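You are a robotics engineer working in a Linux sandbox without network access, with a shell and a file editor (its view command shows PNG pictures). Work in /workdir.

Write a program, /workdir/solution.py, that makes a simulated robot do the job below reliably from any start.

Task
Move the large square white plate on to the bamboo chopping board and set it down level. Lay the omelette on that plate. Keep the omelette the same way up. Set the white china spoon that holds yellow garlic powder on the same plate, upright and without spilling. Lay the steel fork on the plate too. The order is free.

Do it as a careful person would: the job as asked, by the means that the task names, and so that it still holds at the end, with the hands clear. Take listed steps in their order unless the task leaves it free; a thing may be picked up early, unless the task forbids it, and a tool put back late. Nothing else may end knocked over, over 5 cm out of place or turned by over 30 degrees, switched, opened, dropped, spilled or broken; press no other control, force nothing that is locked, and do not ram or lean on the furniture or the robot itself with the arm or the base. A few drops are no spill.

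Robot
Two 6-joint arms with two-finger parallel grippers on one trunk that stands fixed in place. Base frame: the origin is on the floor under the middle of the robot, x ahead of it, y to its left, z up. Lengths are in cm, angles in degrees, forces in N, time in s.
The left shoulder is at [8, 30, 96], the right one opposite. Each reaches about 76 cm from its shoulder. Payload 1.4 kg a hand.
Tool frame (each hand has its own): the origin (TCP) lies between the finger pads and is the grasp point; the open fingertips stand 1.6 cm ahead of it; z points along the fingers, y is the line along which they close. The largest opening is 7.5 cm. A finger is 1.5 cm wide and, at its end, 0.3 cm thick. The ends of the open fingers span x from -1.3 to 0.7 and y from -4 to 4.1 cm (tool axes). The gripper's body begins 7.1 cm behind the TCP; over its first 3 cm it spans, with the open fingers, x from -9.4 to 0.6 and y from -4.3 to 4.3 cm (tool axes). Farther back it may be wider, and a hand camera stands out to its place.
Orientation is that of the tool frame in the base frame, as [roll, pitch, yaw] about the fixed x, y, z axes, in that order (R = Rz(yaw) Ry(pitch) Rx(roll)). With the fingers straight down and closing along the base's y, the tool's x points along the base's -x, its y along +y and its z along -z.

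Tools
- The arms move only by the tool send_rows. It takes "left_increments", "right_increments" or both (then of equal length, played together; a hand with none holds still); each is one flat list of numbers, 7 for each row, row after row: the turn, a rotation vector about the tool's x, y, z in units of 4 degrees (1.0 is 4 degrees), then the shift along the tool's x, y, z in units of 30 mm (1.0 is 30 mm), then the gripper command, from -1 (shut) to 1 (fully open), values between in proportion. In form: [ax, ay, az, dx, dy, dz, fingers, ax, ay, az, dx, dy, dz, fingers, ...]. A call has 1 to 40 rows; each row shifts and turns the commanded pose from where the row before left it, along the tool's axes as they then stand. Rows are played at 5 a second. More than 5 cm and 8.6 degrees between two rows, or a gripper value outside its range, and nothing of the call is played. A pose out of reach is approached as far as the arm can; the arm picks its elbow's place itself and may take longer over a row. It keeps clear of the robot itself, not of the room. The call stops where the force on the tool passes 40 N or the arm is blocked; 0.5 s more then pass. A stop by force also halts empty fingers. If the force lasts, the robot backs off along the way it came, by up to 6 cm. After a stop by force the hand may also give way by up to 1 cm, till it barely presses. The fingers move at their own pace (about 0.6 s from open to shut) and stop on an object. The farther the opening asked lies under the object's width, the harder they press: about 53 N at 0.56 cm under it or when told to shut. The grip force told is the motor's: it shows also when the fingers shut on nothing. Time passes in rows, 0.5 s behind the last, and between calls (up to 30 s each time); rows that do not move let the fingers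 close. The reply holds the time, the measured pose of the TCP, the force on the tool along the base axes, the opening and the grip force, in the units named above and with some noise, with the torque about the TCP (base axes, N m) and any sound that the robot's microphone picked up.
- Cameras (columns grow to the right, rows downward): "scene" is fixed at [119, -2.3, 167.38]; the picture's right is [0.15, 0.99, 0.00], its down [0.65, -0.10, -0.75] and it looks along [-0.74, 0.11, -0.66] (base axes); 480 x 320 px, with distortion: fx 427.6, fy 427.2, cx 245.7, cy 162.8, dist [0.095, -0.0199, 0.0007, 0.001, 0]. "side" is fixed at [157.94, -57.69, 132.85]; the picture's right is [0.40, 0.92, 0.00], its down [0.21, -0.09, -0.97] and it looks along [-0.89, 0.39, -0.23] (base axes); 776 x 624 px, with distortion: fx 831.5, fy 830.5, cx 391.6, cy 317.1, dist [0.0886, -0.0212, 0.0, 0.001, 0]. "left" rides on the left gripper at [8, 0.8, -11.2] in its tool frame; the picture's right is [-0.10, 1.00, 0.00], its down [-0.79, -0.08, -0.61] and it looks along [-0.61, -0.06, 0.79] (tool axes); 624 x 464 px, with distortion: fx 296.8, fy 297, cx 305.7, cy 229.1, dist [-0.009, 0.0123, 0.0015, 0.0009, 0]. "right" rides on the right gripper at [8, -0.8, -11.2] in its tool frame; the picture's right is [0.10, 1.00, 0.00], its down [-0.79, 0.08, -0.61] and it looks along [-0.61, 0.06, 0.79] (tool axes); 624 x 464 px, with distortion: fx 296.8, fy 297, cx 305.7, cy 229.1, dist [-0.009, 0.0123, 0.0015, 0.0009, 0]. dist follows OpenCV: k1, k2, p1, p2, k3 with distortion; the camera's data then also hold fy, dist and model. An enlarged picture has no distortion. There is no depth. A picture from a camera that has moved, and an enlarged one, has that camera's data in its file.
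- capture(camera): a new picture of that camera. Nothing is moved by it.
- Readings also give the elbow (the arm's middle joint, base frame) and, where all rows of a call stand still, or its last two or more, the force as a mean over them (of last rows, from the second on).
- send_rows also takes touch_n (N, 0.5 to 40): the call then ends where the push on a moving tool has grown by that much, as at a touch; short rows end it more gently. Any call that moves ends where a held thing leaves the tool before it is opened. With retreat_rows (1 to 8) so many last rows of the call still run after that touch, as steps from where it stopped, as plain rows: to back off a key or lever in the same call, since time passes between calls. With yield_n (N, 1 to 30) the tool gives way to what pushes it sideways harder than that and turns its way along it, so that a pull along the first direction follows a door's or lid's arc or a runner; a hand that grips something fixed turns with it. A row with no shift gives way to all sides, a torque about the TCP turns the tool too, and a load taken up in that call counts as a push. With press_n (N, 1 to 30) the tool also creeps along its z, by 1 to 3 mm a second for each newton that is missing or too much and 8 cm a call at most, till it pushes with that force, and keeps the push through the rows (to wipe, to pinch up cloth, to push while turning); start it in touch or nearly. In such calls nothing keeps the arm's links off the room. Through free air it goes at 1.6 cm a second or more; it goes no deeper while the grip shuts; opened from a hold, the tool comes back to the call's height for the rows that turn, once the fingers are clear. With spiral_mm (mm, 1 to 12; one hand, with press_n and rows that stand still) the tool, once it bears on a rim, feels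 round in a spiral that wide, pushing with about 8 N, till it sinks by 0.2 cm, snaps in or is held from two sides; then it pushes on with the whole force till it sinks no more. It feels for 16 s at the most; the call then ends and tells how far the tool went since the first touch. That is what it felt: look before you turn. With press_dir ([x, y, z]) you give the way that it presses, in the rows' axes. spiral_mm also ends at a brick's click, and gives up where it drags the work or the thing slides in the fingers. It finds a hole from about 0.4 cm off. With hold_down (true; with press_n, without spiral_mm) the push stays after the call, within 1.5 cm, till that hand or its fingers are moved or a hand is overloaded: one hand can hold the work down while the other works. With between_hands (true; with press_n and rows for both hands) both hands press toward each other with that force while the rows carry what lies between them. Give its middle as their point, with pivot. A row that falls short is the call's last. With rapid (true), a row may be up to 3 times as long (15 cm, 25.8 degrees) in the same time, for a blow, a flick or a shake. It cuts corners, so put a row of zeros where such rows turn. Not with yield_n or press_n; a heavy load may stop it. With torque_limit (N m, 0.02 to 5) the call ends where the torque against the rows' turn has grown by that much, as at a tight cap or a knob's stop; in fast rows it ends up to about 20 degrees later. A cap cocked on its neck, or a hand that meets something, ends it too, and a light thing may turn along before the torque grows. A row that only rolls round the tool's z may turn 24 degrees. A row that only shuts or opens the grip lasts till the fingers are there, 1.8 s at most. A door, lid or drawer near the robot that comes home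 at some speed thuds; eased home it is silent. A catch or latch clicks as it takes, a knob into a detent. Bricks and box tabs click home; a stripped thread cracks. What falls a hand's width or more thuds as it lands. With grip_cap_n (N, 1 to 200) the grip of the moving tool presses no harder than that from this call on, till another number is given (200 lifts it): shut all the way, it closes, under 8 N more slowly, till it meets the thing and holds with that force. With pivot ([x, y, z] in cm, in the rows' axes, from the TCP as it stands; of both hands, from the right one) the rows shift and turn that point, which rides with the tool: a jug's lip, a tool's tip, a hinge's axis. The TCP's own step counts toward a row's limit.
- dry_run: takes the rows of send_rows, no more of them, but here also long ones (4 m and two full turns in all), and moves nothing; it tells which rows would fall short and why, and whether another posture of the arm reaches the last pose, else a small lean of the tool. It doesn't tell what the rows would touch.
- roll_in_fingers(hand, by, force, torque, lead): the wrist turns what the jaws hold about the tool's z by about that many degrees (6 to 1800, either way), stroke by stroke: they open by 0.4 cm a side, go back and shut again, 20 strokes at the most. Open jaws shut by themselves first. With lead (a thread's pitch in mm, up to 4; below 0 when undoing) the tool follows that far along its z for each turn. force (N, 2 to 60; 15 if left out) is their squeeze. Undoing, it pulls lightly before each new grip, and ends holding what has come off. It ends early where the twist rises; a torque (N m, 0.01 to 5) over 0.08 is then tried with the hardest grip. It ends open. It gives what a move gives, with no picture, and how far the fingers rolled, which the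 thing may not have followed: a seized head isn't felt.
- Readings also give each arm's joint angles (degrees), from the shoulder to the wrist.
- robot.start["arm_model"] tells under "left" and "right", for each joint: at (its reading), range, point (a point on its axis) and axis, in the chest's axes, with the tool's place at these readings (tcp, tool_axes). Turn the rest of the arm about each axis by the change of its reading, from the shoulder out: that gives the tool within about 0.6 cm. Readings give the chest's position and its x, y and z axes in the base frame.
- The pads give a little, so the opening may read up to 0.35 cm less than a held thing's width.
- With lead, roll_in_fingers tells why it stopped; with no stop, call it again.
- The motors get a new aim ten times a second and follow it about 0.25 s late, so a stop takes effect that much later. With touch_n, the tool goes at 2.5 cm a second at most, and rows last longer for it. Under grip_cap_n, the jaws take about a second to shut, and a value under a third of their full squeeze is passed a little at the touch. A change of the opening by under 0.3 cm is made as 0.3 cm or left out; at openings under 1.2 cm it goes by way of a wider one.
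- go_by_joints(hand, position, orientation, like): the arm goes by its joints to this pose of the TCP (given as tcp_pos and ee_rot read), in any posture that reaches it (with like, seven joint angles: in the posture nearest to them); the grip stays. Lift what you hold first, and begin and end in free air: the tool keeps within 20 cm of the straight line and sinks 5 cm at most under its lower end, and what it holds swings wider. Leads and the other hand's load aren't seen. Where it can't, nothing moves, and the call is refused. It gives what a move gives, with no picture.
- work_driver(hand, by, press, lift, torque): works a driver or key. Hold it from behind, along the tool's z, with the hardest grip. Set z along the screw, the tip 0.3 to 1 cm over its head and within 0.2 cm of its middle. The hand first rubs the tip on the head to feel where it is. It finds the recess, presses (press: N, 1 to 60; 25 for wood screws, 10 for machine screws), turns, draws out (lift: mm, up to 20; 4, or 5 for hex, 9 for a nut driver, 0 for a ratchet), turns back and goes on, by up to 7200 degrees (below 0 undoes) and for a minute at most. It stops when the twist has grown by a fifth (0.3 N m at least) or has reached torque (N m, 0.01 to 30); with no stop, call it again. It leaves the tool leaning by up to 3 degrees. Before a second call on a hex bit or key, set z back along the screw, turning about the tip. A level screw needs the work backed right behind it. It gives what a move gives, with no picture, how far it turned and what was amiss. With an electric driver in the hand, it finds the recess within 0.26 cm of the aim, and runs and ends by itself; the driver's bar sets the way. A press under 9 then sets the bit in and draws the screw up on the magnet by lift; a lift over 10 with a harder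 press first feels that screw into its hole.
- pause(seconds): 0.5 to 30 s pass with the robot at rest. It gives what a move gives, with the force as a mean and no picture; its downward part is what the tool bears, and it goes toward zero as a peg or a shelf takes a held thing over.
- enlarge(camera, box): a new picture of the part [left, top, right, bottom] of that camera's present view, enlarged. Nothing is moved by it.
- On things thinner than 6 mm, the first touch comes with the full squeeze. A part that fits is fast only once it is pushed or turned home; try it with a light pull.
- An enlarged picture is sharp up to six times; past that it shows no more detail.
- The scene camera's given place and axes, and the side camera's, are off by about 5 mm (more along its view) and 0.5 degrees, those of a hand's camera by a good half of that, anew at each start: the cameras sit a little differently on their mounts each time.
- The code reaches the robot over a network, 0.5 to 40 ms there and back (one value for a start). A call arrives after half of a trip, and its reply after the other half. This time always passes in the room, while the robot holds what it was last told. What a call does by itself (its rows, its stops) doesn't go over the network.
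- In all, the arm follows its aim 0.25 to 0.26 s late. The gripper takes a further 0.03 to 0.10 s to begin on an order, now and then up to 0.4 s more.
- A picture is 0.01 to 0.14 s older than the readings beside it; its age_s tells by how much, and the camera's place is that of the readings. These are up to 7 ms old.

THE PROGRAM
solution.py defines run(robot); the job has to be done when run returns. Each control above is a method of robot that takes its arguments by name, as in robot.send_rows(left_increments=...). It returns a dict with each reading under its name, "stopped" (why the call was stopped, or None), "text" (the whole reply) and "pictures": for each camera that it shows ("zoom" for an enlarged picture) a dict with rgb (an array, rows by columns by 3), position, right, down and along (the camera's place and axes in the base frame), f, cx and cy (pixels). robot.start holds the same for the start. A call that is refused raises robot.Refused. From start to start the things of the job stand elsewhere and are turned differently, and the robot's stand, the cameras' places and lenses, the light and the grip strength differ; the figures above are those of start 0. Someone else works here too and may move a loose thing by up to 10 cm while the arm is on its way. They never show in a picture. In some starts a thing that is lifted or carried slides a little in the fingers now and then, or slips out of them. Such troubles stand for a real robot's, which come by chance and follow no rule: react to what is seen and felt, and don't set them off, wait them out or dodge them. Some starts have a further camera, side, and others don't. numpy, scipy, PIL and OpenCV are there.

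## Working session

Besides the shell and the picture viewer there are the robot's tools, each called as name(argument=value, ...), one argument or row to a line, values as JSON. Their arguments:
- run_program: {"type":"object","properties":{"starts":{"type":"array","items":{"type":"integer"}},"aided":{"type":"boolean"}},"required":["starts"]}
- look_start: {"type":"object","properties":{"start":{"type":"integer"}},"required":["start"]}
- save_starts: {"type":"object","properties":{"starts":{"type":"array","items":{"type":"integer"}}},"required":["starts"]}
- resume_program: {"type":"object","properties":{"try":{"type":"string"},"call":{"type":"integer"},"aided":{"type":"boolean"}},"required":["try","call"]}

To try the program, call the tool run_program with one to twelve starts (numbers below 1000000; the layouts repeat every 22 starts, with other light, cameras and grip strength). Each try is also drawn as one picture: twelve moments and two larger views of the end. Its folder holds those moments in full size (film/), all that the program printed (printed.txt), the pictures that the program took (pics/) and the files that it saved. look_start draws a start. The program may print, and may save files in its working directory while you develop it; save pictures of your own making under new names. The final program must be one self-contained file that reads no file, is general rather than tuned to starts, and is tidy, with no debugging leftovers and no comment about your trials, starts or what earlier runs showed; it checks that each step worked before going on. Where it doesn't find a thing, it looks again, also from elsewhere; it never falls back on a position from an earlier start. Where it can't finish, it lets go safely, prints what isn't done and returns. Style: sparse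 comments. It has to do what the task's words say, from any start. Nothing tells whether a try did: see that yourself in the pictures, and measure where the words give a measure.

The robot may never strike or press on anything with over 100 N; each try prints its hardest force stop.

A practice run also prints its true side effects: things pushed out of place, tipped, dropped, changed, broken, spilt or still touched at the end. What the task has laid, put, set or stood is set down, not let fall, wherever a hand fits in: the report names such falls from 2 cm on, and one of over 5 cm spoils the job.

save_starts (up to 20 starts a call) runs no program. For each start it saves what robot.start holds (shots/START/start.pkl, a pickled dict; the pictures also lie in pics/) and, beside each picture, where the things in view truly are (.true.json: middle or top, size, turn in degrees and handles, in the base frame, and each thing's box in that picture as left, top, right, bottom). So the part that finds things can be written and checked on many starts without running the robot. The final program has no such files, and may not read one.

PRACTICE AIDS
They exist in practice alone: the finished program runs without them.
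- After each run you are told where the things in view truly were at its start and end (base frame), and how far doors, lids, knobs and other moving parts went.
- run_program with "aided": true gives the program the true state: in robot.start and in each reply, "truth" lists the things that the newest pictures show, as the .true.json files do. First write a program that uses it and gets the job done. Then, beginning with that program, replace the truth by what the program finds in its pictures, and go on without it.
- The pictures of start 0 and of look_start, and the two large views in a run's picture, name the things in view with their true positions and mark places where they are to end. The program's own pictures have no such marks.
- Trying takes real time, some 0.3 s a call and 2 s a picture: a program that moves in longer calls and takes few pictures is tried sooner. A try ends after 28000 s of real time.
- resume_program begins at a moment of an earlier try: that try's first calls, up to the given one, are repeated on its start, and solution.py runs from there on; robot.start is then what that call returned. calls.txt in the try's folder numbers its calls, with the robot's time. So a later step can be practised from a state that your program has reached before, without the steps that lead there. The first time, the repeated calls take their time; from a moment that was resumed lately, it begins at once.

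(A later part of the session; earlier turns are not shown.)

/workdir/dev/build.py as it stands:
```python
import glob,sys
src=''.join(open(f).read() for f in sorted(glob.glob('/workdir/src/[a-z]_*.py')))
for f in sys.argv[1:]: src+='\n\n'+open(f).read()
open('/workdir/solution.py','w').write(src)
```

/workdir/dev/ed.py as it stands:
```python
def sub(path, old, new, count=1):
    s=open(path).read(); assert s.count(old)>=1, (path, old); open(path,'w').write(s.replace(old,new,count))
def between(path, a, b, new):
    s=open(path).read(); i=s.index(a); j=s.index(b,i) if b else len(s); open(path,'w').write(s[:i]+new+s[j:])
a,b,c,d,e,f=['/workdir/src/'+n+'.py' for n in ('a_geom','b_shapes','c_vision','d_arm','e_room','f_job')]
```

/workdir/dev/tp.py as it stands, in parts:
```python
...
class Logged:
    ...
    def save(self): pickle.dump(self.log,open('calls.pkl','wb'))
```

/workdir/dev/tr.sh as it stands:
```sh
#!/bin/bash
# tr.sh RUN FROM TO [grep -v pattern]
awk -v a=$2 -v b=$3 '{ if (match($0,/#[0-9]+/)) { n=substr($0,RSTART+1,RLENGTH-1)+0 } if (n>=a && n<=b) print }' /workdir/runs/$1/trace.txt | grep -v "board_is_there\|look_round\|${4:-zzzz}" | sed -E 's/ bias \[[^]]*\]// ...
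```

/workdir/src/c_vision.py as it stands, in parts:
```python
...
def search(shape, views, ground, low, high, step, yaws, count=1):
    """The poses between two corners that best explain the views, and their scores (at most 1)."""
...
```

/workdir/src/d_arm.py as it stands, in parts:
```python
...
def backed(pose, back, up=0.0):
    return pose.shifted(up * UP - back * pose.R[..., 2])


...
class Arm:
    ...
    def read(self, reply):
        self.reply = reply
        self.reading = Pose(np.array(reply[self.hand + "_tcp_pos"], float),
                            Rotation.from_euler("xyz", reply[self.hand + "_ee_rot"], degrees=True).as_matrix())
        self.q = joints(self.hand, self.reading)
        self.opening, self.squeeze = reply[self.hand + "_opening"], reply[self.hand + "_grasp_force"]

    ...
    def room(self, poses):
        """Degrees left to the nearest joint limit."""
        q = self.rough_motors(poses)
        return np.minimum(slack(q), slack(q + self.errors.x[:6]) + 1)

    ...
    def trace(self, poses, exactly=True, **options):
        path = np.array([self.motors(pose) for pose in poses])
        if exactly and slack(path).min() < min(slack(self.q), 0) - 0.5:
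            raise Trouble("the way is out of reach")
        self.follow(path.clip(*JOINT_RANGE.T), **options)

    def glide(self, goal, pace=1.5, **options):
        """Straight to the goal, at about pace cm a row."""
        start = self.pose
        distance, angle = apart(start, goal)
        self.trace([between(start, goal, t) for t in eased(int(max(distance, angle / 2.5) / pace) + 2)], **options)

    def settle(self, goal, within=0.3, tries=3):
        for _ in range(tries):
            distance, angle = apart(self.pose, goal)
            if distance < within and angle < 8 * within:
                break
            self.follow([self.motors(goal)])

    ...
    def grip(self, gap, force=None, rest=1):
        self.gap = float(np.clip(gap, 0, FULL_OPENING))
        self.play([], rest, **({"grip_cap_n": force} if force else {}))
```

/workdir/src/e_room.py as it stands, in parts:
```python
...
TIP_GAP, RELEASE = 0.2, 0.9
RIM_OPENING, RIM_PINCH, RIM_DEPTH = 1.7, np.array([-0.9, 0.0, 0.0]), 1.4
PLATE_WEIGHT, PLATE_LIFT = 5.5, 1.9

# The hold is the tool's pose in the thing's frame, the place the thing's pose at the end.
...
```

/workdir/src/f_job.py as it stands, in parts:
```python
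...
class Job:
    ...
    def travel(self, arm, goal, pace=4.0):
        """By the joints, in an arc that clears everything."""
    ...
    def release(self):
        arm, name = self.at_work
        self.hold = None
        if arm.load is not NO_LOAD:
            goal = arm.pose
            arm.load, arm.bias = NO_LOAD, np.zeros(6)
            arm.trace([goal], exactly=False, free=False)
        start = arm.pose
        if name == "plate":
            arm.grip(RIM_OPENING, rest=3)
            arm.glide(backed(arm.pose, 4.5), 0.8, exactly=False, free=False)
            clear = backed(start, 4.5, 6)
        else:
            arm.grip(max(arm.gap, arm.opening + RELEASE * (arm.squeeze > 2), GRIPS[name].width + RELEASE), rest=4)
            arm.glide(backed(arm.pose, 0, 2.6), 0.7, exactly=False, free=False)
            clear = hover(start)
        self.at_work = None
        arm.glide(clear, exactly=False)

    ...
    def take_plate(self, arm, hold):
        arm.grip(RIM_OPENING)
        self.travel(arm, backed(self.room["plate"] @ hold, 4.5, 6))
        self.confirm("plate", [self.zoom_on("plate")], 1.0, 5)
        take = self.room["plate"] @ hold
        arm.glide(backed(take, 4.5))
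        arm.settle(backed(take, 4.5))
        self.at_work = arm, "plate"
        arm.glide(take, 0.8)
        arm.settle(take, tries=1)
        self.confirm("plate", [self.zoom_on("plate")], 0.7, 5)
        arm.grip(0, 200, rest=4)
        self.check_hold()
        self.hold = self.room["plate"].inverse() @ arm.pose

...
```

```bash
cd /workdir; grep -n "plate" runs/025_start265/trace.txt | head -5; dev/tr.sh 025_start265 0 140 | head -90; ls runs | tr '\n' ' ' | cut -c1-3000
```

```text
6:#7 find plate 1v (56.90 -21.60 91.80 y2) score 0.30 off [1.9 0.4 0. ] 2
7:#9 find plate 1v (56.80 -21.50 91.80 y1) score 0.43 off [1.8 0.5 0. ] 1
19:#32 find plate 1v (56.80 -21.50 91.80 y-0) score 0.43 off [0.19 0.31 0.  ] 0
29:#40 plate_plan . -> plan m=-0.49 lean=1 bank=78 hold=(-10.63 3.18 2.11 y78) place=(55.77 2.00 91.75 y15)
32:#44 find plate 1v (56.80 -21.50 91.80 y-0) score 0.44 off [0.19 0.31 0.  ] 0
#1 glide miss [-0.01 -0.07 -0.24] [ 0.1 0.3 -0.2] z=99.76 F=[0.0, 0.5, -2.1] o=7.5
#3 travel miss [-0.15 -0.02 0.16] [ 0.4 -0.3 -0.1] z=105.16 F=[1.7, -1.2, 1.4] o=7.5
#4 glide miss [-0.12 -0.08 -0.16] [ 0. 0.4 -0.3] z=99.84 F=[0.0, 0.3, -2.7] o=7.5
#6 travel miss [-0.03 0.01 0.08] [-0.4 -0.3 -0.1] z=105.08 F=[3.4, -0.4, 3.3] o=7.5
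#7 find board 1v (55.80 3.16 90.00 y179) score 0.28 off [1.8 0.16 0. ] -1
#7 find plate 1v (56.90 -21.60 91.80 y2) score 0.30 off [1.9 0.4 0. ] 2
#9 find plate 1v (56.80 -21.50 91.80 y1) score 0.43 off [1.8 0.5 0. ] 1
#9 survey .
#10 grip (7.5,) o=7.5 f=0.1 z=105.14
#12 travel miss [-0.12 -0.1 -0.12] [ 0.2 0.3 -0.2] z=107.88 F=[-2.4, 2.2, -3.8] o=7.5
#15 travel miss [0.04 0.05 0.21] [ 0.1 -0.1 -0. ] z=104.21 F=[2.1, -0.9, 2.0] o=7.5
#18 travel miss [-0.08 0.15 -0.23] [ 0.3 0.2 -0.3] z=103.77 F=[0.7, 3.3, -0.8] o=7.5
#21 travel miss [0.11 0.08 0.02] [0.6 0.2 0.3] z=104.02 F=[-1.5, -1.6, -1.8] o=7.5
#24 travel miss [-0.1 -0.23 0.07] [-0.4 0.2 -0.3] z=104.07 F=[0.9, 1.3, 2.1] o=7.5
#27 travel miss [-0.05 -0.02 -0.18] [ 0.3 0.1 -0.3] z=100.82 F=[-1.7, -0.4, 1.0] o=7.5
#29 calibrate left [-1.19 0.81 1. 0.6 -2.56 -2.47 2.42 0.47 -0.17 0.43 -2.12 0.03 -0.22 0.69 0.18 0. 0.27] [0.34, 0.44, 0.43, 0.23, 0.4
#31 travel miss [ 0.11 0.01 -0.09] [-0.1 0.1 0.2] z=104.91 F=[0.9, 1.2, -1.1] o=7.5
#32 find plate 1v (56.80 -21.50 91.80 y-0) score 0.43 off [0.19 0.31 0. ] 0
#36 find spoon 3v (60.12 30.60 90.00 y110) score 0.28 off [ 0.19 -0.23 0. ] -3
#37 find spoon 1v (60.16 30.60 90.00 y110) score 0.27 off [ 0.23 -0.23 0. ] -3
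#37 find omelette 3v (53.82 22.90 90.00 y22) score 0.44 off [ 0.52 -0.31 0. ] -1
#38 find omelette 1v (53.92 22.88 90.00 y22) score 0.46 off [ 0.62 -0.33 0. ] -1
#38 find fork 3v (43.80 28.60 90.03 y-78) score 0.14 off [ 0.48 -0.35 0.03] 0
#39 find fork 1v (44.04 28.68 90.03 y-74) score 0.16 off [ 0.72 -0.27 0.03] 4
#39 seek . .
#40 plate_plan . -> plan m=-0.49 lean=1 bank=78 hold=(-10.63 3.18 2.11 y78) place=(55.77 2.00 91.75 y15)
#41 grip (1.7,) o=1.72 f=0.1 z=104.98
#43 travel miss [0.06 0.08 0.36] [-0.3 0.1 -0.3] z=101.22 F=[-1.7, 6.9, 0.1] o=1.72
#44 find plate 1v (56.80 -21.50 91.80 y-0) score 0.44 off [0.19 0.31 0. ] 0
#45 glide miss [0.11 0.01 0.43] [-0.5 -0.2 0.1] z=95.29 F=[0.2, 1.1, 2.9] o=1.72
#46 settle miss [-0.04 -0.04 0.14] [-0.1 -0.1 -0.2] z=95.00 F=[0.5, 0.2, 2.2] o=1.72
 TRUE #47 plate [56.0, -22.3, 93.1] yaw -89.0 tilt 0
#47 glide miss [-0.06 -0.03 -0.25] [ 0.1 -0. 0. ] z=93.66 F=[-3.2, 7.6, 0.7] o=1.72
#47 settle miss [-0.06 -0.03 -0.25] [ 0.1 -0. 0. ] z=93.66 F=[-3.2, 7.6, 0.7] o=1.72
#48 find plate 1v (57.80 -21.80 91.80 y-0) score 0.40 off [0.19 0.31 0. ] -1
#48 move_plate . !! Lost the plate has been moved
#49 grip (1.7,) o=1.72 f=0.0 z=93.67
 TRUE #50 plate [55.9, -22.3, 93.1] yaw -89.0 tilt 0
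#50 glide miss [ 0.24 0.05 -1.13] [1.4 0.3 0.1] z=93.48 F=[1.7, -4.2, -0.4] o=1.72
#51 glide miss [-0.04 -0.06 -1.26] [ 1.4 0.4 -0. ] z=99.35 F=[0.8, 0.2, -2.5] o=1.72
#51 let_go .
#53 travel miss [-0.06 0.02 0.4 ] [ 0.7 -1. -0.3] z=105.40 F=[1.3, -0.9, 1.2] o=1.72
#54 find plate 1v (57.70 -21.80 91.80 y2) score 0.41 off [0.19 0.31 0. ] 2
#56 find spoon 1v (60.32 30.68 90.00 y106) score 0.34 off [ 0.39 -0.15 0. ] -6
#57 find omelette 1v (53.80 22.88 90.00 y22) score 0.53 off [ 0.5 -0.33 0. ] -1
#58 find fork 1v (43.88 28.60 90.03 y-78) score 0.22 off [ 0.56 -0.35 0.03] 1
#59 plate_plan . -> plan m=-0.39 lean=1 bank=78 hold=(-10.63 3.18 2.11 y78) place=(55.81 2.00 91.75 y2)
#60 grip (1.7,) o=1.72 f=0.0 z=105.39
#62 travel miss [ 0.06 0.12 -0.02] [-0.1 0.2 -0. ] z=100.84 F=[-2.1, 7.2, -0.3] o=1.72
#63 find plate 1v (57.70 -21.80 91.80 y2) score 0.42 off [0.19 0.31 0. ] 2
#64 glide miss [0.15 0.09 0.33] [-0.3 -0. 0.2] z=95.19 F=[0.0, -0.4, 2.6] o=1.72
#65 settle miss [-0.08 -0.05 -0.26] [ 0.2 0.2 -0.1] z=94.60 F=[-0.7, 2.5, 1.5] o=1.72
 TRUE #66 plate [58.3, -22.8, 93.1] yaw -89.0 tilt 0
#66 glide miss [-0.62 -0.28 0.55] [-0.9 -0.6 0.1] z=94.47 F=[-5.2, 7.1, 1.2] o=1.72
 TRUE #67 plate [58.5, -22.9, 93.1] yaw -89.0 tilt 0
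#67 settle miss [0.36 0.08 0.23] [ 0.2 -0.2 -0. ] z=94.14 F=[-0.8, 0.6, 1.7] o=1.72
#68 find plate 1v (60.35 -22.40 91.80 y0) score 0.35 off [0.25 0.32 0. ] -1
#68 move_plate . !! Lost the plate has been moved
#69 grip (1.7,) o=1.72 f=0.1 z=94.10
 TRUE #70 plate [58.4, -22.8, 93.1] yaw -89.0 tilt 0
#70 glide miss [ 0.16 0.11 -1.67] [ 1.8 0.7 -0.1] z=93.37 F=[2.8, -6.5, -1.2] o=1.72
#71 glide miss [-0.01 -0.14 -1.74] [ 1.7 0.9 -0.3] z=99.33 F=[-0.3, -0.4, -1.9] o=1.72
#71 let_go .
#73 travel miss [-0. -0.1 0.27] [ 0.3 -1. -0.3] z=105.27 F=[1.6, 0.8, 2.6] o=1.72
#74 find plate 1v (60.05 -22.40 91.80 y1) score 0.32 off [0.05 0.22 0. ] 0
#76 find spoon 1v (60.16 30.60 90.00 y108) score 0.34 off [ 0.23 -0.23 0. ] -5
#77 find omelette 1v (53.80 22.88 90.00 y22) score 0.53 off [ 0.5 -0.33 0. ] -1
#78 find fork 1v (43.88 28.68 90.03 y-76) score 0.23 off [ 0.56 -0.27 0.03] 2
#79 plate_plan . -> plan m=-0.60 lean=-0 bank=-78 hold=(-10.96 -0.90 2.12 y-90) place=(55.91 2.01 91.75 y1)
#80 grip (7.5,) o=7.5 f=0.0 z=104.97
#82 travel miss [ 0.04 -0.17 -0.07] [ 0.2 0.1 -0.2] z=107.93 F=[0.6, 0.3, 0.5] o=7.5
#85 travel miss [ 0.08 -0.06 0.4 ] [-0. -0.1 -0.1] z=104.40 F=[-0.7, 1.2, 2.6] o=7.5
#88 travel miss [-0.17 0.02 -0.25] [-0.2 0.3 0.2] z=100.75 F=[-0.7, 1.1, -0.8] o=7.5
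#91 travel miss [-0.01 0.01 -0.17] [-0.2 0.3 -0.1] z=103.83 F=[-0.2, -1.3, 0.1] o=7.5
#95 travel miss [ 0.05 -0.02 -0.11] [-0.7 -0.9 0.2] z=103.89 F=[-3.6, 1.2, -1.4] o=7.5
#98 travel miss [-0.08 -0.07 -0.05] [ 0.4 0.7 -0.3] z=103.95 F=[1.0, -1.2, 0.2] o=7.5
#100 calibrate right [-0.25 -0.25 1.2 0.37 0.84 2.44 2.12 0.43 -0.32 0.11 -1.35 -0.09 -0.06 -0.21 -0.25 -0.12 -0.05] [0.51, 0.39, 0.31,
#100 move_plate .
#102 travel miss [ 0.13 -0.36 -0.03] [-0.9 -0.4 0.3] z=104.97 F=[1.8, 1.4, 1.1] o=7.5
#103 find plate 1v (60.05 -22.40 91.80 y-1) score 0.33 off [0.05 0.22 0. ] -2
#105 find spoon 1v (60.16 30.60 90.00 y108) score 0.35 off [ 0.23 -0.23 0. ] -5
#106 find omelette 1v (53.80 22.88 90.00 y22) score 0.53 off [ 0.5 -0.33 0. ] -1
#107 find fork 1v (43.88 28.60 90.03 y-78) score 0.22 off [ 0.56 -0.35 0.03] 1
#108 plate_plan . -> plan m=-0.60 lean=-0 bank=-78 hold=(-10.96 -0.90 2.12 y-90) place=(55.91 2.01 91.75 y-1)
#109 grip (1.7,) o=1.71 f=0.2 z=104.93
#111 travel miss [-0.07 0.03 -0.11] [0.2 0.2 0. ] z=100.78 F=[0.3, -0.3, 1.6] o=1.71
#112 find plate 1v (60.15 -22.40 91.80 y0) score 0.38 off [0.15 0.22 0. ] -1
#113 glide miss [-0.13 0.04 0.02] [-0.2 0.1 0. ] z=94.91 F=[-0.9, 0.8, 3.0] o=1.71
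#113 settle miss [-0.13 0.04 0.02] [-0.2 0.1 0. ] z=94.91 F=[-0.9, 0.8, 3.0] o=1.71
#114 glide miss [-0.12 0.04 -0.13] [-0.1 0.3 0.3] z=93.79 F=[-3.1, -0.6, 2.4] o=1.71
003_start0 004_start0 005_start0 006_start0 006_start12 006_start19 006_start2 006_start4 007_start4 008_start0 009_start0 010_start0 011_start0 012_start0 012_start1 012_start3 012_start7 013_start1 013_start10 013_start11 013_start13 013_start14 013_start15 013_start3 013_start5 013_start6 013_start7 013_start8 013_start9 014_start1 014_start10 014_start15 014_start5 015_start44 015_start46 015_start48 015_start56 015_start57 015_start58 015_start60 015_start61 015_start62 015_start63 015_start64 015_start65 016_start66 016_start67 016_start69 016_start70 016_start71 016_start74 016_start77 016_start79 016_start80 016_start82 016_start85 016_start86 017_start67 017_start69 017_start70 017_start71 017_start74 017_start80 017_start85 017_start90 017_start94 017_start95 018_start1 018_start56 018_start57 018_start58 018_start60 018_start61 018_start62 018_start63 018_start64 018_start67 018_start85 018_start90 019_start110 019_start111 019_start112 019_start113 019_start114 019_start115 019_start116 019_start117 019_start118 019_start119 019_start120 019_start121 025_start119 025_start201 025_start215 025_start219 025_start233 025_start260 025_start265 025_start269 025_start278 025_start279 025_start34 025_start35 
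```

```bash
cd /workdir; cat > /tmp/rim.py <<'E'
import glob,re
for r in sorted(glob.glob('runs/01[6-9]_*')+glob.glob('runs/025_*')):
    try: L=open(r+'/trace.txt').read().split('\n')
    except: continue
    hand=None;last=None;out=[]
    for l in L:
        m=re.search(r'calibrate (\w+) \[([^\]]*)\]',l)
        if m: hand=m.group(1); x=[float(v) for v in m.group(2).split()]
        m=re.search(r'settle miss \[([^\]]*)\].* z=([\d.]+)',l)
        if m: last=(float(m.group(1).split()[2]),float(m.group(2)))
        m=re.search(r'grip \(0, 200\) o=([\d.]+).* z=([\d.]+)',l)
        if m and last: out.append(f"{hand[0]} miss {last[0]:+.2f} after-nominal {float(m.group(2))-(last[1]-last[0]):+.2f} o={m.group(1)}")
    s=int(r.split('start')[1])
    print(r[5:],s%22,' | '.join(out))
E
python3 /tmp/rim.py
```

```text
016_start66 0 l miss -0.14 after-nominal -0.13 o=0.39
016_start67 1 l miss +0.07 after-nominal -0.14 o=0.42
016_start69 3 l miss -0.09 after-nominal +0.00 o=0.39
016_start70 4 l miss +0.11 after-nominal -0.07 o=0.39
016_start71 5 l miss +0.14 after-nominal -0.18 o=0.42
016_start74 8 l miss -0.05 after-nominal -0.06 o=0.41
016_start77 11 l miss -0.12 after-nominal -0.04 o=0.41
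016_start79 13 l miss +0.04 after-nominal -0.17 o=0.41
016_start80 14 l miss +0.13 after-nominal -0.11 o=0.41
016_start82 16 l miss +0.02 after-nominal -0.29 o=0.41
016_start85 19 l miss +0.11 after-nominal -0.31 o=0.41
016_start86 20 l miss -0.05 after-nominal -0.11 o=0.41
017_start67 1 l miss +0.07 after-nominal -0.28 o=0.42
017_start69 3 l miss -0.07 after-nominal -0.04 o=0.39
017_start70 4 l miss -0.11 after-nominal -0.12 o=0.42
017_start71 5 l miss -0.05 after-nominal -0.11 o=0.42
017_start74 8 l miss +0.10 after-nominal -0.08 o=0.41
017_start80 14 l miss -0.07 after-nominal +0.08 o=0.41
017_start85 19 l miss -0.03 after-nominal -0.38 o=0.41
017_start90 2 l miss +0.03 after-nominal -0.22 o=0.4
017_start94 6 l miss -0.04 after-nominal -0.16 o=0.42
017_start95 7 l miss +0.05 after-nominal -0.07 o=0.4
018_start1 1 r miss -0.04 after-nominal -0.28 o=0.41
018_start56 12 l miss -0.02 after-nominal -0.18 o=0.42
018_start57 13 l miss -0.23 after-nominal -0.10 o=0.4
018_start58 14 l miss +0.03 after-nominal -0.06 o=0.42
018_start60 16 l miss -0.05 after-nominal -0.11 o=0.41
018_start61 17 l miss -0.13 after-nominal -0.12 o=0.41 | l miss -0.04 after-nominal -0.07 o=0.41
018_start62 18 l miss +0.25 after-nominal -0.06 o=0.41 | l miss +0.05 after-nominal -0.08 o=0.41
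018_start63 19 l miss -0.00 after-nominal -0.02 o=0.41 | l miss +0.17 after-nominal -0.01 o=0.41
018_start64 20 r miss -0.03 after-nominal -0.17 o=0.43
018_start67 1 l miss +0.12 after-nominal -0.34 o=0.42
018_start85 19 l miss -0.02 after-nominal -0.28 o=0.41
018_start90 2 l miss +0.01 after-nominal -0.19 o=0.4
019_start110 0 l miss -0.10 after-nominal -0.09 o=0.41
019_start111 1 l miss +0.03 after-nominal -0.09 o=0.4
019_start112 2 l miss -0.11 after-nominal -0.21 o=0.41
019_start113 3 l miss -0.02 after-nominal -0.12 o=0.4
019_start114 4 l miss -0.12 after-nominal -0.22 o=0.42
019_start115 5 l miss -0.03 after-nominal -0.27 o=0.4
019_start116 6 l miss -0.19 after-nominal -0.17 o=0.42
019_start117 7 l miss -0.11 after-nominal -0.27 o=0.42
019_start118 8 l miss -0.19 after-nominal -0.14 o=0.41
019_start119 9 
019_start120 10 l miss +0.03 after-nominal -0.23 o=0.43
019_start121 11 l miss +0.07 after-nominal -0.10 o=0.41
025_start119 9 l miss +0.01 after-nominal -0.11 o=0.41
025_start201 3 l miss -0.12 after-nominal -0.10 o=0.4
025_start215 17 l miss +0.07 after-nominal -0.24 o=0.4
025_start219 21 l miss +0.03 after-nominal -0.04 o=0.39
025_start233 13 l miss +0.10 after-nominal -0.23 o=0.39
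025_start260 18 l miss -0.19 after-nominal -0.12 o=0.41
025_start265 1 r miss -0.13 after-nominal -0.14 o=0.41
025_start269 5 l miss +0.12 after-nominal -0.26 o=0.4
025_start278 14 l miss +0.09 after-nominal -0.22 o=0.4
025_start279 15 l miss +0.25 after-nominal -0.26 o=0.42
025_start34 12 l miss +0.03 after-nominal -0.21 o=0.43
025_start35 13 l miss +0.05 after-nominal -0.24 o=0.39
```

```bash
cd /workdir; ls runs/025_start265 runs/025_start265/pics | head -80; sed -n 44,50p runs/025_start265/calls.txt | cut -c1-200
```

```text
runs/025_start265:
calls.pkl
calls.txt
film
film.png
pics
printed.txt
solution.py
trace.txt
views.pkl

runs/025_start265/pics:
000_left.json
000_left.png
000_right.json
000_right.png
000_scene.json
000_scene.png
000_side.json
000_side.png
008_zoom.json
008_zoom.png
009_zoom.json
009_zoom.png
010_zoom.json
010_zoom.png
015_left.json
015_left.png
019_left.json
019_left.png
022_left.json
022_left.png
026_left.json
026_left.png
030_left.json
030_left.png
034_left.json
034_left.png
035_zoom.json
035_zoom.png
038_zoom.json
038_zoom.png
039_zoom.json
039_zoom.png
041_zoom.json
041_zoom.png
042_zoom.json
042_zoom.png
043_zoom.json
043_zoom.png
044_zoom.json
044_zoom.png
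045_zoom.json
045_zoom.png
047_zoom.json
047_zoom.png
054_zoom.json
054_zoom.png
059_zoom.json
059_zoom.png
067_zoom.json
067_zoom.png
068_zoom.json
068_zoom.png
069_zoom.json
069_zoom.png
070_zoom.json
070_zoom.png
071_zoom.json
071_zoom.png
077_zoom.json
077_zoom.png
082_zoom.json
082_zoom.png
090_zoom.json
090_zoom.png
091_zoom.json
091_zoom.png
092_zoom.json
092_zoom.png
44 88.1 s enlarge
45 90.6 s send_rows
46 91.5 s send_rows
47 93.6 s send_rows
48 93.6 s enlarge
49 95.3 s send_rows
50 97.4 s send_rows
```

```bash
cd /workdir; cat runs/025_start265/pics/000_side.json | tr -d ' \n'; echo; cat > solution.py <<'E'
import numpy as np
from PIL import Image
def run(robot):
    import json
    g=2*1.7/7.5-1
    ims=[]
    def shot():
        p=robot.capture(camera='side')['pictures']['side']
        d=np.array([44.5,-19,94.3])-p['position']
        u=p['f']*d@p['right']/(d@p['along'])+p['cx']; v=p['f']*d@p['down']/(d@p['along'])+p['cy']
        z=robot.enlarge(camera='side',box=[int(u-65),int(v-52),int(u+65),int(v+52)])['pictures']['zoom']['rgb']
        h=robot.capture(camera='left')['pictures']['left']['rgb']
        ims.append(np.hstack([np.array(Image.fromarray(z).resize((580,464))),h]))
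    shot()
    for s in (0.45,0.3):
        r=robot.send_rows(left_increments=[0,0,0,0,0,s/3,g]*3+[0,0,0,0,0,0,g])
        print(r['left_tcp_pos'],r['left_wrist_force'])
        shot()
    Image.fromarray(np.vstack(ims)).save('rim.png')
E
```

```text
{"position":[112.5,57.33,125.6],"right":[-0.6352,0.7724,0.0],"down":[0.2108,0.1734,-0.962],"along":[-0.743,-0.6111,-0.2729],"f":697.2,"cx":391.6,"cy":317.1,"fy":696.4,"dist":[0.0886,-0.0212,0.0,0.001,0],"model":"radial","age_s":0.084}
```

resume_program(
  try="025_start265",
  call=46,
  aided=true,
)

```text
start 265: the program ran to its end; ended at 94 s after 11 calls; force stops 0; side effects: none; picture: runs/026_start265/film.png
truly, at the start (base frame, cm): square dinner plate middle [55.0, -22.0, 93.1], turned -90.0 degrees; chopping board top [55.7, 0.5, 91.7], turned 0.0 degrees; omelette middle [51.5, 23.0, 91.0]; china garlic spoon middle [58.8, 29.0, 91.4], turned 113.0 degrees; fork middle [41.5, 28.7, 91.1], turned -78.0 degrees; kitchen scale middle [53.0, -22.0, 90.9], turned -90.0 degrees; top right island drawer middle [62.7, -28.0, 77.9], slid to 0.0 (shut 0.0, open 47.5); bamboo chopping board middle [54.0, 3.0, 90.9], turned 0.0 degrees; island cupboard door middle [42.9, 29.9, 51.0], turned to 0.0 degrees (shut 0.0, open 108.0); second right island drawer middle [62.7, -28.0, 63.5], slid to 0.0 (shut 0.0, open 47.5)
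truly, at the end (base frame, cm): square dinner plate middle [55.0, -22.0, 93.1], turned -90.0 degrees; chopping board top [55.7, 0.5, 91.7], turned 0.0 degrees; omelette middle [51.5, 23.0, 91.0]; china garlic spoon middle [58.8, 29.0, 91.4], turned 113.0 degrees; fork middle [41.5, 28.7, 91.1], turned -78.0 degrees; kitchen scale tare button middle [44.4, -27.5, 91.9], slid to -0.0 (shut 0.0, open 0.2); kitchen scale middle [53.0, -22.0, 90.9], turned -90.0 degrees; bamboo chopping board middle [54.0, 3.0, 90.9], turned 0.0 degrees; top right island drawer middle [62.7, -28.0, 77.9], slid to 0.0 (shut 0.0, open 47.5); second right island drawer middle [62.7, -28.0, 63.5], slid to 0.0 (shut 0.0, open 47.5)
truly, parts that move: top right island drawer slides from 0 (shut) to 475 (open) mm: 0 at the start, 0 to 0 on the way, 0 at the end; island cupboard door turns from 0 (shut) to 108 (open) degrees: 0 at the start, 0 to 0 on the way, 0 at the end; second right island drawer slides from 0 (shut) to 475 (open) mm: 0 at the start, 0 to 0 on the way, 0 at the end; kitchen scale tare button slides from 0 (shut) to 2 (open) mm: -0 at the start, -0 to -0 on the way, -0 at the end
[41.68, -18.18, 95.43] [-2.7, 6.1, 0.9]
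[42.39, -18.51, 95.24] [-3.2, 6.5, 1.1]
```

View /workdir/runs/026_start265/rim.png

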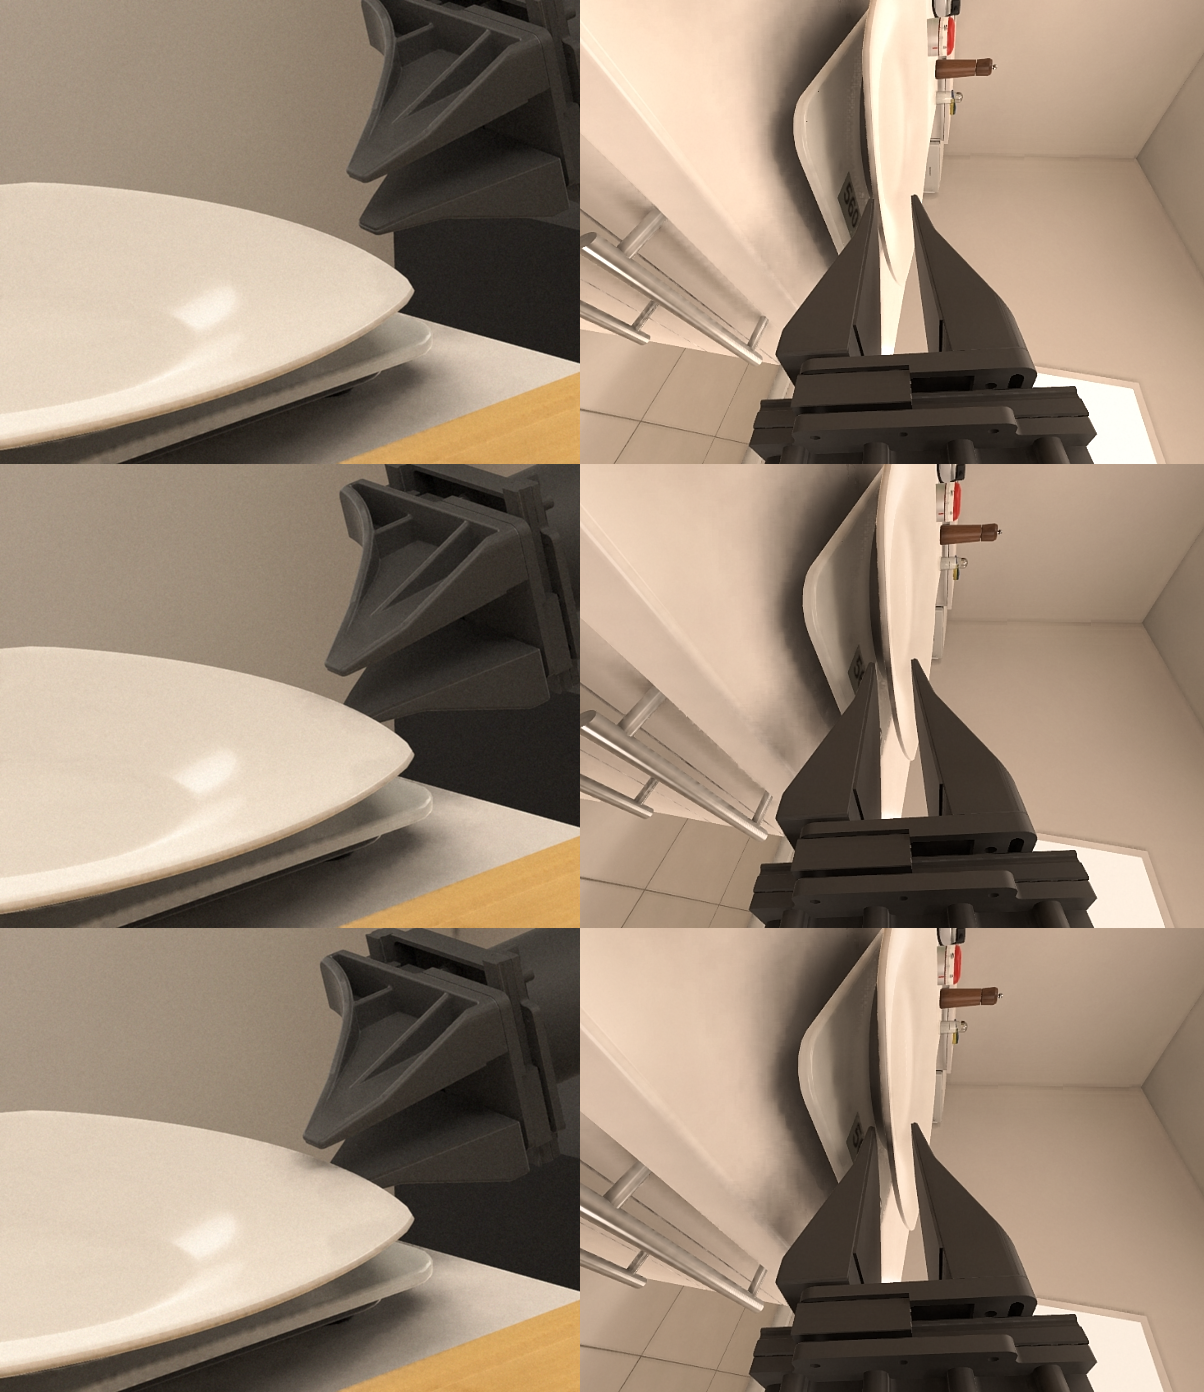

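```bash
cd /workdir; cp -r src /tmp/src_025; python3 - <<'E'
exec(open('dev/ed.py').read())
sub(e,"RIM_OPENING, RIM_PINCH, RIM_DEPTH = 1.7, np.array([-0.9, 0.0, 0.0]), 1.4\n",
"RIM_OPENING, RIM_PINCH, RIM_DEPTH = 1.7, np.array([-0.9, 0.0, 0.0]), 1.4\nRIM_GAPE, RIM_RISE = 2.9, 0.45  # while sliding on, there is more room above the rim than under it\n")
sub(f,"""        arm.grip(RIM_OPENING)
        self.travel(arm, backed(self.room["plate"] @ hold, 4.5, 6))""","""        arm.grip(RIM_GAPE)
        self.travel(arm, backed(self.room["plate"] @ hold, 4.5, 6))""")
sub(f,"""        arm.glide(backed(take, 4.5))
        arm.settle(backed(take, 4.5))
        self.at_work = arm, "plate"
        arm.glide(take, 0.8)
        arm.settle(take, tries=1)
""","""        arm.glide(backed(take, 4.5, RIM_RISE))
        arm.settle(backed(take, 4.5, RIM_RISE))
        self.at_work = arm, "plate"
        arm.glide(backed(take, 0, RIM_RISE), 0.8)
        arm.gap = RIM_OPENING
        arm.glide(take, 0.3, free=False)
""")
sub(f,"arm.grip(RIM_OPENING, rest=3)","arm.grip(max(arm.gap, RIM_OPENING), rest=3)")
E
for r in runs/025_* runs/019_start11[0-5]; do echo -n "$(basename $r) "; awk '/grip \(0, 200\)/{f=1} f&&/grip \(1.7/{g=1;next} g&&/glide/{print; exit}' $r/trace.txt | sed -E 's/ bias \[[^]]*\]//; s/ +/ /g' | cut -c1-90; done
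```

```text
025_start119 #189 glide miss [ 0.1 -0.02 -0.15] [-0.1 0.1 0.2] z=94.77 F=[2.6, -1.5, -3.0] o=1.73
025_start201 #58 glide miss [0.16 0.05 0.06] [-0. -0.1 0.1] z=94.78 F=[3.2, -1.1, -2.2] o=1.72
025_start215 #59 glide miss [ 0.05 -0.03 -0.01] [0.1 0.1 0.1] z=94.71 F=[2.7, -0.4, -1.8] o=1.71
025_start219 #56 glide miss [ 0.13 0.19 -0.31] [-0. 0. -0.1] z=94.56 F=[2.3, -2.6, -2.4] o=1.71
025_start233 #56 glide miss [ 0. -0.01 -0.15] [ 0.1 -0. -0.1] z=94.63 F=[1.9, -0.4, -1.2] o=1.71
025_start260 #56 glide miss [ 0.05 0.2 -0.21] [0.7 0.5 0.2] z=94.62 F=[2.3, -0.6, -2.5] o=1.7
025_start265 #125 glide miss [ 0.09 -0.06 -0.28] [-0.2 0.1 0.1] z=94.65 F=[1.9, 3.3, -1.4] o=1.71
025_start269 #54 glide miss [ 0.07 0.04 -0.21] [ 0.2 -0.1 0.1] z=94.50 F=[1.9, -2.1, -2.0] o=1.72
025_start278 #55 glide miss [ 0.16 0.2 -0.03] [-0.2 0.1 0. ] z=94.86 F=[2.9, -2.0, -1.0] o=1.69
025_start279 #56 glide miss [ 0.19 0.09 -0.09] [ 0.1 -0.3 -0.1] z=94.80 F=[4.2, -3.6, -4.0] o=1.72
025_start34 #55 glide miss [ 0.1 0.07 -0.38] [ 0.4 0.4 -0.1] z=94.48 F=[1.2, 0.9, -2.1] o=1.72
025_start35 #55 glide miss [ 0.21 0.07 -0.1 ] [-0. -0.1 -0. ] z=94.70 F=[2.9, -1.1, -1.5] o=1.71
019_start110 #55 glide miss [ 0.02 0.07 -0.04] [0.1 0.1 0. ] z=94.70 F=[2.3, -0.6, -1.4] o=1.7
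019_start111 #62 glide miss [ 0.12 0.1 -0.17] [0.2 0.1 0.1] z=94.67 F=[2.4, -2.7, -2.8] o=1.71
019_start112 #55 glide miss [ 0.01 0.02 -0.16] [0.3 0.5 0. ] z=94.62 F=[2.9, -1.0, -2.3] o=1.71
019_start113 #58 glide miss [ 0.22 -0.01 0.04] [ 0.1 0. -0. ] z=94.91 F=[3.5, -1.3, -2.3] o=1.72
019_start114 #59 glide miss [0.14 0.08 0.08] [ 0.1 -0. 0.2] z=94.78 F=[4.5, -1.7, -3.4] o=1.72
019_start115 #57 glide miss [0.08 0.08 0.03] [ 0.1 -0.1 0.1] z=94.90 F=[2.3, -2.7, -1.9] o=1.71
```

```bash
cd /workdir; python3 dev/build.py dev/tp.py dev/trace.py; cat >> solution.py <<'E'


_next=Job.next_thing
Job.next_thing=lambda self: None
E
python3 -c "import solution"
```

```text
(no output)
```

run_program(
  starts=[265,67,243,287,221,85,279,34],
  aided=true,
)

```text
start 265: the program ran to its end; ended at 118 s after 66 calls; force stops 0; side effects: none; picture: runs/027_start265/film.png
truly, at the start (base frame, cm): square dinner plate middle [55.0, -22.0, 93.1], turned -90.0 degrees; chopping board top [55.7, 0.5, 91.7], turned 0.0 degrees; omelette middle [51.5, 23.0, 91.0]; china garlic spoon middle [58.8, 29.0, 91.4], turned 113.0 degrees; fork middle [41.5, 28.7, 91.1], turned -78.0 degrees; kitchen scale middle [53.0, -22.0, 90.9], turned -90.0 degrees; top right island drawer middle [62.7, -28.0, 77.9], slid to 0.0 (shut 0.0, open 47.5); bamboo chopping board middle [54.0, 3.0, 90.9], turned 0.0 degrees; island cupboard door middle [42.9, 29.9, 51.0], turned to 0.0 degrees (shut 0.0, open 108.0); second right island drawer middle [62.7, -28.0, 63.5], slid to 0.0 (shut 0.0, open 47.5)
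truly, at the end (base frame, cm): square dinner plate middle [54.0, 1.2, 93.0], turned -74.0 degrees; chopping board top [55.7, 0.5, 91.7], turned 0.0 degrees; omelette middle [51.5, 23.0, 91.0]; china garlic spoon middle [58.8, 29.0, 91.4], turned 113.0 degrees; fork middle [41.5, 28.7, 91.1], turned -78.0 degrees; kitchen scale tare button middle [44.4, -27.5, 91.9], slid to -0.0 (shut 0.0, open 0.2); kitchen scale middle [53.0, -22.0, 90.9], turned -90.0 degrees
truly, parts that move: top right island drawer slides from 0 (shut) to 475 (open) mm: 0 at the start, 0 to 0 on the way, 0 at the end; island cupboard door turns from 0 (shut) to 108 (open) degrees: 0 at the start, 0 to 0 on the way, 0 at the end; second right island drawer slides from 0 (shut) to 475 (open) mm: 0 at the start, 0 to 0 on the way, 0 at the end; kitchen scale tare button slides from 0 (shut) to 2 (open) mm: -0 at the start, -0 to -0 on the way, -0 at the end

real 171

start 67: the program ran to its end; ended at 144 s after 89 calls; force stops 0; side effects: none; picture: runs/027_start67/film.png
truly, at the start (base frame, cm): square dinner plate middle [55.0, -22.0, 93.1], turned -90.0 degrees; chopping board top [55.7, 0.5, 91.7], turned 0.0 degrees; omelette middle [51.5, 23.0, 91.0]; china garlic spoon middle [58.8, 29.0, 91.4], turned 113.0 degrees; fork middle [41.5, 28.7, 91.1], turned -78.0 degrees; kitchen scale middle [53.0, -22.0, 90.9], turned -90.0 degrees; top right island drawer middle [62.7, -28.0, 77.9], slid to 0.0 (shut 0.0, open 47.5); bamboo chopping board middle [54.0, 3.0, 90.9], turned 0.0 degrees; island cupboard door middle [42.9, 29.9, 51.0], turned to 0.0 degrees (shut 0.0, open 108.0); second right island drawer middle [62.7, -28.0, 63.5], slid to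 0.0 (shut 0.0, open 47.5)
truly, at the end (base frame, cm): square dinner plate middle [54.6, 1.5, 93.0], turned -88.0 degrees; chopping board top [55.7, 0.5, 91.7], turned 0.0 degrees; omelette middle [51.5, 23.0, 91.0]; china garlic spoon middle [58.8, 29.0, 91.4], turned 113.0 degrees; fork middle [41.5, 28.7, 91.1], turned -78.0 degrees; kitchen scale tare button middle [44.4, -27.5, 91.9], slid to -0.0 (shut 0.0, open 0.2); kitchen scale middle [53.0, -22.0, 90.9], turned -90.0 degrees
truly, parts that move: top right island drawer slides from 0 (shut) to 475 (open) mm: 0 at the start, 0 to 0 on the way, 0 at the end; island cupboard door turns from 0 (shut) to 108 (open) degrees: 0 at the start, 0 to 0 on the way, 0 at the end; second right island drawer slides from 0 (shut) to 475 (open) mm: 0 at the start, 0 to 0 on the way, 0 at the end; kitchen scale tare button slides from 0 (shut) to 2 (open) mm: -0 at the start, -0 to -0 on the way, -0 at the end
#48 move_plate . !! Lost the plate has been moved
real 199

start 243: the program ran to its end; ended at 119 s after 68 calls; force stops 0; side effects: none; picture: runs/027_start243/film.png
truly, at the start (base frame, cm): square dinner plate middle [55.0, -22.0, 93.1], turned -90.0 degrees; chopping board top [55.7, 0.5, 91.7], turned 0.0 degrees; omelette middle [51.5, 23.0, 91.0]; china garlic spoon middle [58.8, 29.0, 91.4], turned 113.0 degrees; fork middle [41.5, 28.7, 91.1], turned -78.0 degrees; kitchen scale middle [53.0, -22.0, 90.9], turned -90.0 degrees; top right island drawer middle [62.7, -28.0, 77.9], slid to 0.0 (shut 0.0, open 47.5); bamboo chopping board middle [54.0, 3.0, 90.9], turned 0.0 degrees; island cupboard door middle [42.9, 29.9, 51.0], turned to 0.0 degrees (shut 0.0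, open 108.0); second right island drawer middle [62.7, -28.0, 63.5], slid to 0.0 (shut 0.0, open 47.5)
truly, at the end (base frame, cm): square dinner plate middle [53.9, 1.7, 93.0], turned -75.0 degrees; chopping board top [55.7, 0.5, 91.7], turned 0.0 degrees; omelette middle [51.5, 23.0, 91.0]; china garlic spoon middle [58.8, 29.0, 91.4], turned 113.0 degrees; fork middle [41.5, 28.7, 91.1], turned -78.0 degrees; kitchen scale tare button middle [44.4, -27.5, 91.9], slid to -0.0 (shut 0.0, open 0.2); kitchen scale middle [53.0, -22.0, 90.9], turned -90.0 degrees
truly, parts that move: top right island drawer slides from 0 (shut) to 475 (open) mm: 0 at the start, 0 to 0 on the way, 0 at the end; island cupboard door turns from 0 (shut) to 108 (open) degrees: 0 at the start, 0 to 0 on the way, 0 at the end; second right island drawer slides from 0 (shut) to 475 (open) mm: 0 at the start, 0 to 0 on the way, 0 at the end; kitchen scale tare button slides from 0 (shut) to 2 (open) mm: -0 at the start, -0 to -0 on the way, -0 at the end

real 178

start 287: the program ran to its end; ended at 105 s after 66 calls; force stops 0; side effects: none; picture: runs/027_start287/film.png
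truly, at the start (base frame, cm): square dinner plate middle [55.0, -22.0, 93.1], turned -90.0 degrees; chopping board top [55.7, 0.5, 91.7], turned 0.0 degrees; omelette middle [51.5, 23.0, 91.0]; china garlic spoon middle [58.8, 29.0, 91.4], turned 113.0 degrees; fork middle [41.5, 28.7, 91.1], turned -78.0 degrees; kitchen scale middle [53.0, -22.0, 90.9], turned -90.0 degrees; top right island drawer middle [62.7, -28.0, 77.9], slid to 0.0 (shut 0.0, open 47.5); bamboo chopping board middle [54.0, 3.0, 90.9], turned 0.0 degrees; island cupboard door middle [42.9, 29.9, 51.0], turned to 0.0 degrees (shut 0.0, open 108.0); second right island drawer middle [62.7, -28.0, 63.5], slid to 0.0 (shut 0.0, open 47.5)
truly, at the end (base frame, cm): square dinner plate middle [53.6, 0.8, 93.0], turned -74.0 degrees; chopping board top [55.7, 0.5, 91.7], turned 0.0 degrees; omelette middle [51.5, 23.0, 91.0]; china garlic spoon middle [58.8, 29.0, 91.4], turned 113.0 degrees; fork middle [41.5, 28.7, 91.1], turned -78.0 degrees; kitchen scale tare button middle [44.4, -27.5, 91.9], slid to -0.0 (shut 0.0, open 0.2); kitchen scale middle [53.0, -22.0, 90.9], turned -90.0 degrees
truly, parts that move: top right island drawer slides from 0 (shut) to 475 (open) mm: 0 at the start, 0 to 0 on the way, 0 at the end; island cupboard door turns from 0 (shut) to 108 (open) degrees: 0 at the start, 0 to 0 on the way, 0 at the end; second right island drawer slides from 0 (shut) to 475 (open) mm: 0 at the start, 0 to 0 on the way, 0 at the end; kitchen scale tare button slides from 0 (shut) to 2 (open) mm: -0 at the start, -0 to -0 on the way, -0 at the end

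real 152

start 221: the program ran to its end; ended at 112 s after 69 calls; force stops 0; side effects: none; picture: runs/027_start221/film.png
truly, at the start (base frame, cm): square dinner plate middle [55.0, -22.0, 93.1], turned -90.0 degrees; chopping board top [55.7, 0.5, 91.7], turned 0.0 degrees; omelette middle [51.5, 23.0, 91.0]; china garlic spoon middle [58.8, 29.0, 91.4], turned 113.0 degrees; fork middle [41.5, 28.7, 91.1], turned -78.0 degrees; kitchen scale middle [53.0, -22.0, 90.9], turned -90.0 degrees; top right island drawer middle [62.7, -28.0, 77.9], slid to 0.0 (shut 0.0, open 47.5); bamboo chopping board middle [54.0, 3.0, 90.9], turned 0.0 degrees; island cupboard door middle [42.9, 29.9, 51.0], turned to 0.0 degrees (shut 0.0, open 108.0); second right island drawer middle [62.7, -28.0, 63.5], slid to 0.0 (shut 0.0, open 47.5)
truly, at the end (base frame, cm): square dinner plate middle [54.3, 1.8, 93.0], turned -74.0 degrees; chopping board top [55.7, 0.5, 91.7], turned 0.0 degrees; omelette middle [51.5, 23.0, 91.0]; china garlic spoon middle [58.8, 29.0, 91.4], turned 113.0 degrees; fork middle [41.5, 28.7, 91.1], turned -78.0 degrees; kitchen scale tare button middle [44.4, -27.5, 91.9], slid to -0.0 (shut 0.0, open 0.2); kitchen scale middle [53.0, -22.0, 90.9], turned -90.0 degrees
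truly, parts that move: top right island drawer slides from 0 (shut) to 475 (open) mm: 0 at the start, 0 to 0 on the way, 0 at the end; island cupboard door turns from 0 (shut) to 108 (open) degrees: 0 at the start, 0 to 0 on the way, 0 at the end; second right island drawer slides from 0 (shut) to 475 (open) mm: 0 at the start, 0 to 0 on the way, 0 at the end; kitchen scale tare button slides from 0 (shut) to 2 (open) mm: -0 at the start, -0 to -0 on the way, -0 at the end

real 165

start 85: the program ran to its end; ended at 96 s after 65 calls; force stops 0; side effects: none; picture: runs/027_start85/film.png
truly, at the start (base frame, cm): square dinner plate middle [50.0, -12.0, 93.1], turned -90.0 degrees; chopping board top [50.7, 10.5, 91.7], turned 0.0 degrees; omelette middle [46.5, 33.0, 91.0]; china garlic spoon middle [54.8, 28.7, 91.4], turned 168.0 degrees; fork middle [43.4, 39.2, 91.1], turned -180.0 degrees; bamboo chopping board middle [49.0, 13.0, 90.9], turned 0.0 degrees; kitchen scale tare button middle [39.4, -17.5, 91.9], slid to -0.0 (shut 0.0, open 0.2); kitchen scale middle [48.0, -12.0, 90.9], turned -90.0 degrees
truly, at the end (base frame, cm): square dinner plate middle [49.2, 11.7, 93.0], turned -91.0 degrees; chopping board top [50.7, 10.5, 91.7], turned 0.0 degrees; omelette middle [46.5, 33.0, 91.0]; china garlic spoon middle [54.8, 28.7, 91.4], turned 168.0 degrees; fork middle [43.4, 39.2, 91.1], turned -180.0 degrees; kitchen scale tare button middle [39.4, -17.5, 91.9], slid to -0.0 (shut 0.0, open 0.2); bamboo chopping board middle [49.0, 13.0, 90.9], turned 0.0 degrees; kitchen scale middle [48.0, -12.0, 90.9], turned -90.0 degrees
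truly, parts that move: kitchen scale tare button slides from 0 (shut) to 2 (open) mm: -0 at the start, -0 to -0 on the way, -0 at the end; top right island drawer slides from 0 (shut) to 475 (open) mm: 0 at the start, 0 to 0 on the way, 0 at the end; second right island drawer slides from 0 (shut) to 475 (open) mm: 0 at the start, 0 to 0 on the way, 0 at the end

real 138

start 279: the program ran to its end; ended at 96 s after 66 calls; force stops 0; side effects: none; picture: runs/027_start279/film.png
truly, at the start (base frame, cm): square dinner plate middle [50.0, -12.0, 93.1], turned -90.0 degrees; chopping board top [50.7, 10.5, 91.7], turned 0.0 degrees; omelette middle [46.5, 33.0, 91.0]; china garlic spoon middle [56.9, 41.3, 91.4], turned 45.0 degrees; fork middle [41.1, 46.8, 91.1], turned 69.0 degrees; bamboo chopping board middle [49.0, 13.0, 90.9], turned 0.0 degrees; kitchen scale tare button middle [39.4, -17.5, 91.9], slid to -0.0 (shut 0.0, open 0.2); kitchen scale middle [48.0, -12.0, 90.9], turned -90.0 degrees
truly, at the end (base frame, cm): square dinner plate middle [49.4, 11.3, 93.0], turned -90.0 degrees; chopping board top [50.7, 10.5, 91.7], turned 0.0 degrees; omelette middle [46.5, 33.0, 91.0]; china garlic spoon middle [56.9, 41.3, 91.4], turned 45.0 degrees; fork middle [41.1, 46.8, 91.1], turned 69.0 degrees; kitchen scale tare button middle [39.4, -17.5, 91.9], slid to -0.0 (shut 0.0, open 0.2); bamboo chopping board middle [49.0, 13.0, 90.9], turned 0.0 degrees; kitchen scale middle [48.0, -12.0, 90.9], turned -90.0 degrees
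truly, parts that move: kitchen scale tare button slides from 0 (shut) to 2 (open) mm: -0 at the start, -0 to -0 on the way, -0 at the end; top right island drawer slides from 0 (shut) to 475 (open) mm: 0 at the start, 0 to 0 on the way, 0 at the end; second right island drawer slides from 0 (shut) to 475 (open) mm: 0 at the start, 0 to 0 on the way, 0 at the end

real 151

start 34: the program ran to its end; ended at 100 s after 65 calls; force stops 0; side effects: none; picture: runs/027_start34/film.png
truly, at the start (base frame, cm): square dinner plate middle [50.0, -22.0, 93.1], turned -90.0 degrees; chopping board top [50.7, 0.5, 91.7], turned 0.0 degrees; omelette middle [46.5, 23.0, 91.0]; china garlic spoon middle [56.9, 20.2, 91.4], turned -170.0 degrees; fork middle [43.2, 34.4, 91.1], turned 64.0 degrees; kitchen scale tare button middle [39.4, -27.5, 91.9], slid to -0.0 (shut 0.0, open 0.2); bamboo chopping board middle [49.0, 3.0, 90.9], turned 0.0 degrees; kitchen scale middle [48.0, -22.0, 90.9], turned -90.0 degrees
truly, at the end (base frame, cm): square dinner plate middle [49.0, 1.8, 93.0], turned -75.0 degrees; chopping board top [50.7, 0.5, 91.7], turned 0.0 degrees; omelette middle [46.5, 23.0, 91.0]; china garlic spoon middle [56.9, 20.2, 91.4], turned -170.0 degrees; fork middle [43.2, 34.4, 91.1], turned 64.0 degrees; kitchen scale tare button middle [39.4, -27.5, 91.9], slid to -0.0 (shut 0.0, open 0.2); kitchen scale middle [48.0, -22.0, 90.9], turned -90.0 degrees
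truly, parts that move: kitchen scale tare button slides from 0 (shut) to 2 (open) mm: -0 at the start, -0 to -0 on the way, -0 at the end; top right island drawer slides from 0 (shut) to 475 (open) mm: 0 at the start, 0 to 0 on the way, 0 at the end; second right island drawer slides from 0 (shut) to 475 (open) mm: 0 at the start, 0 to 0 on the way, 0 at the end

real 150
```

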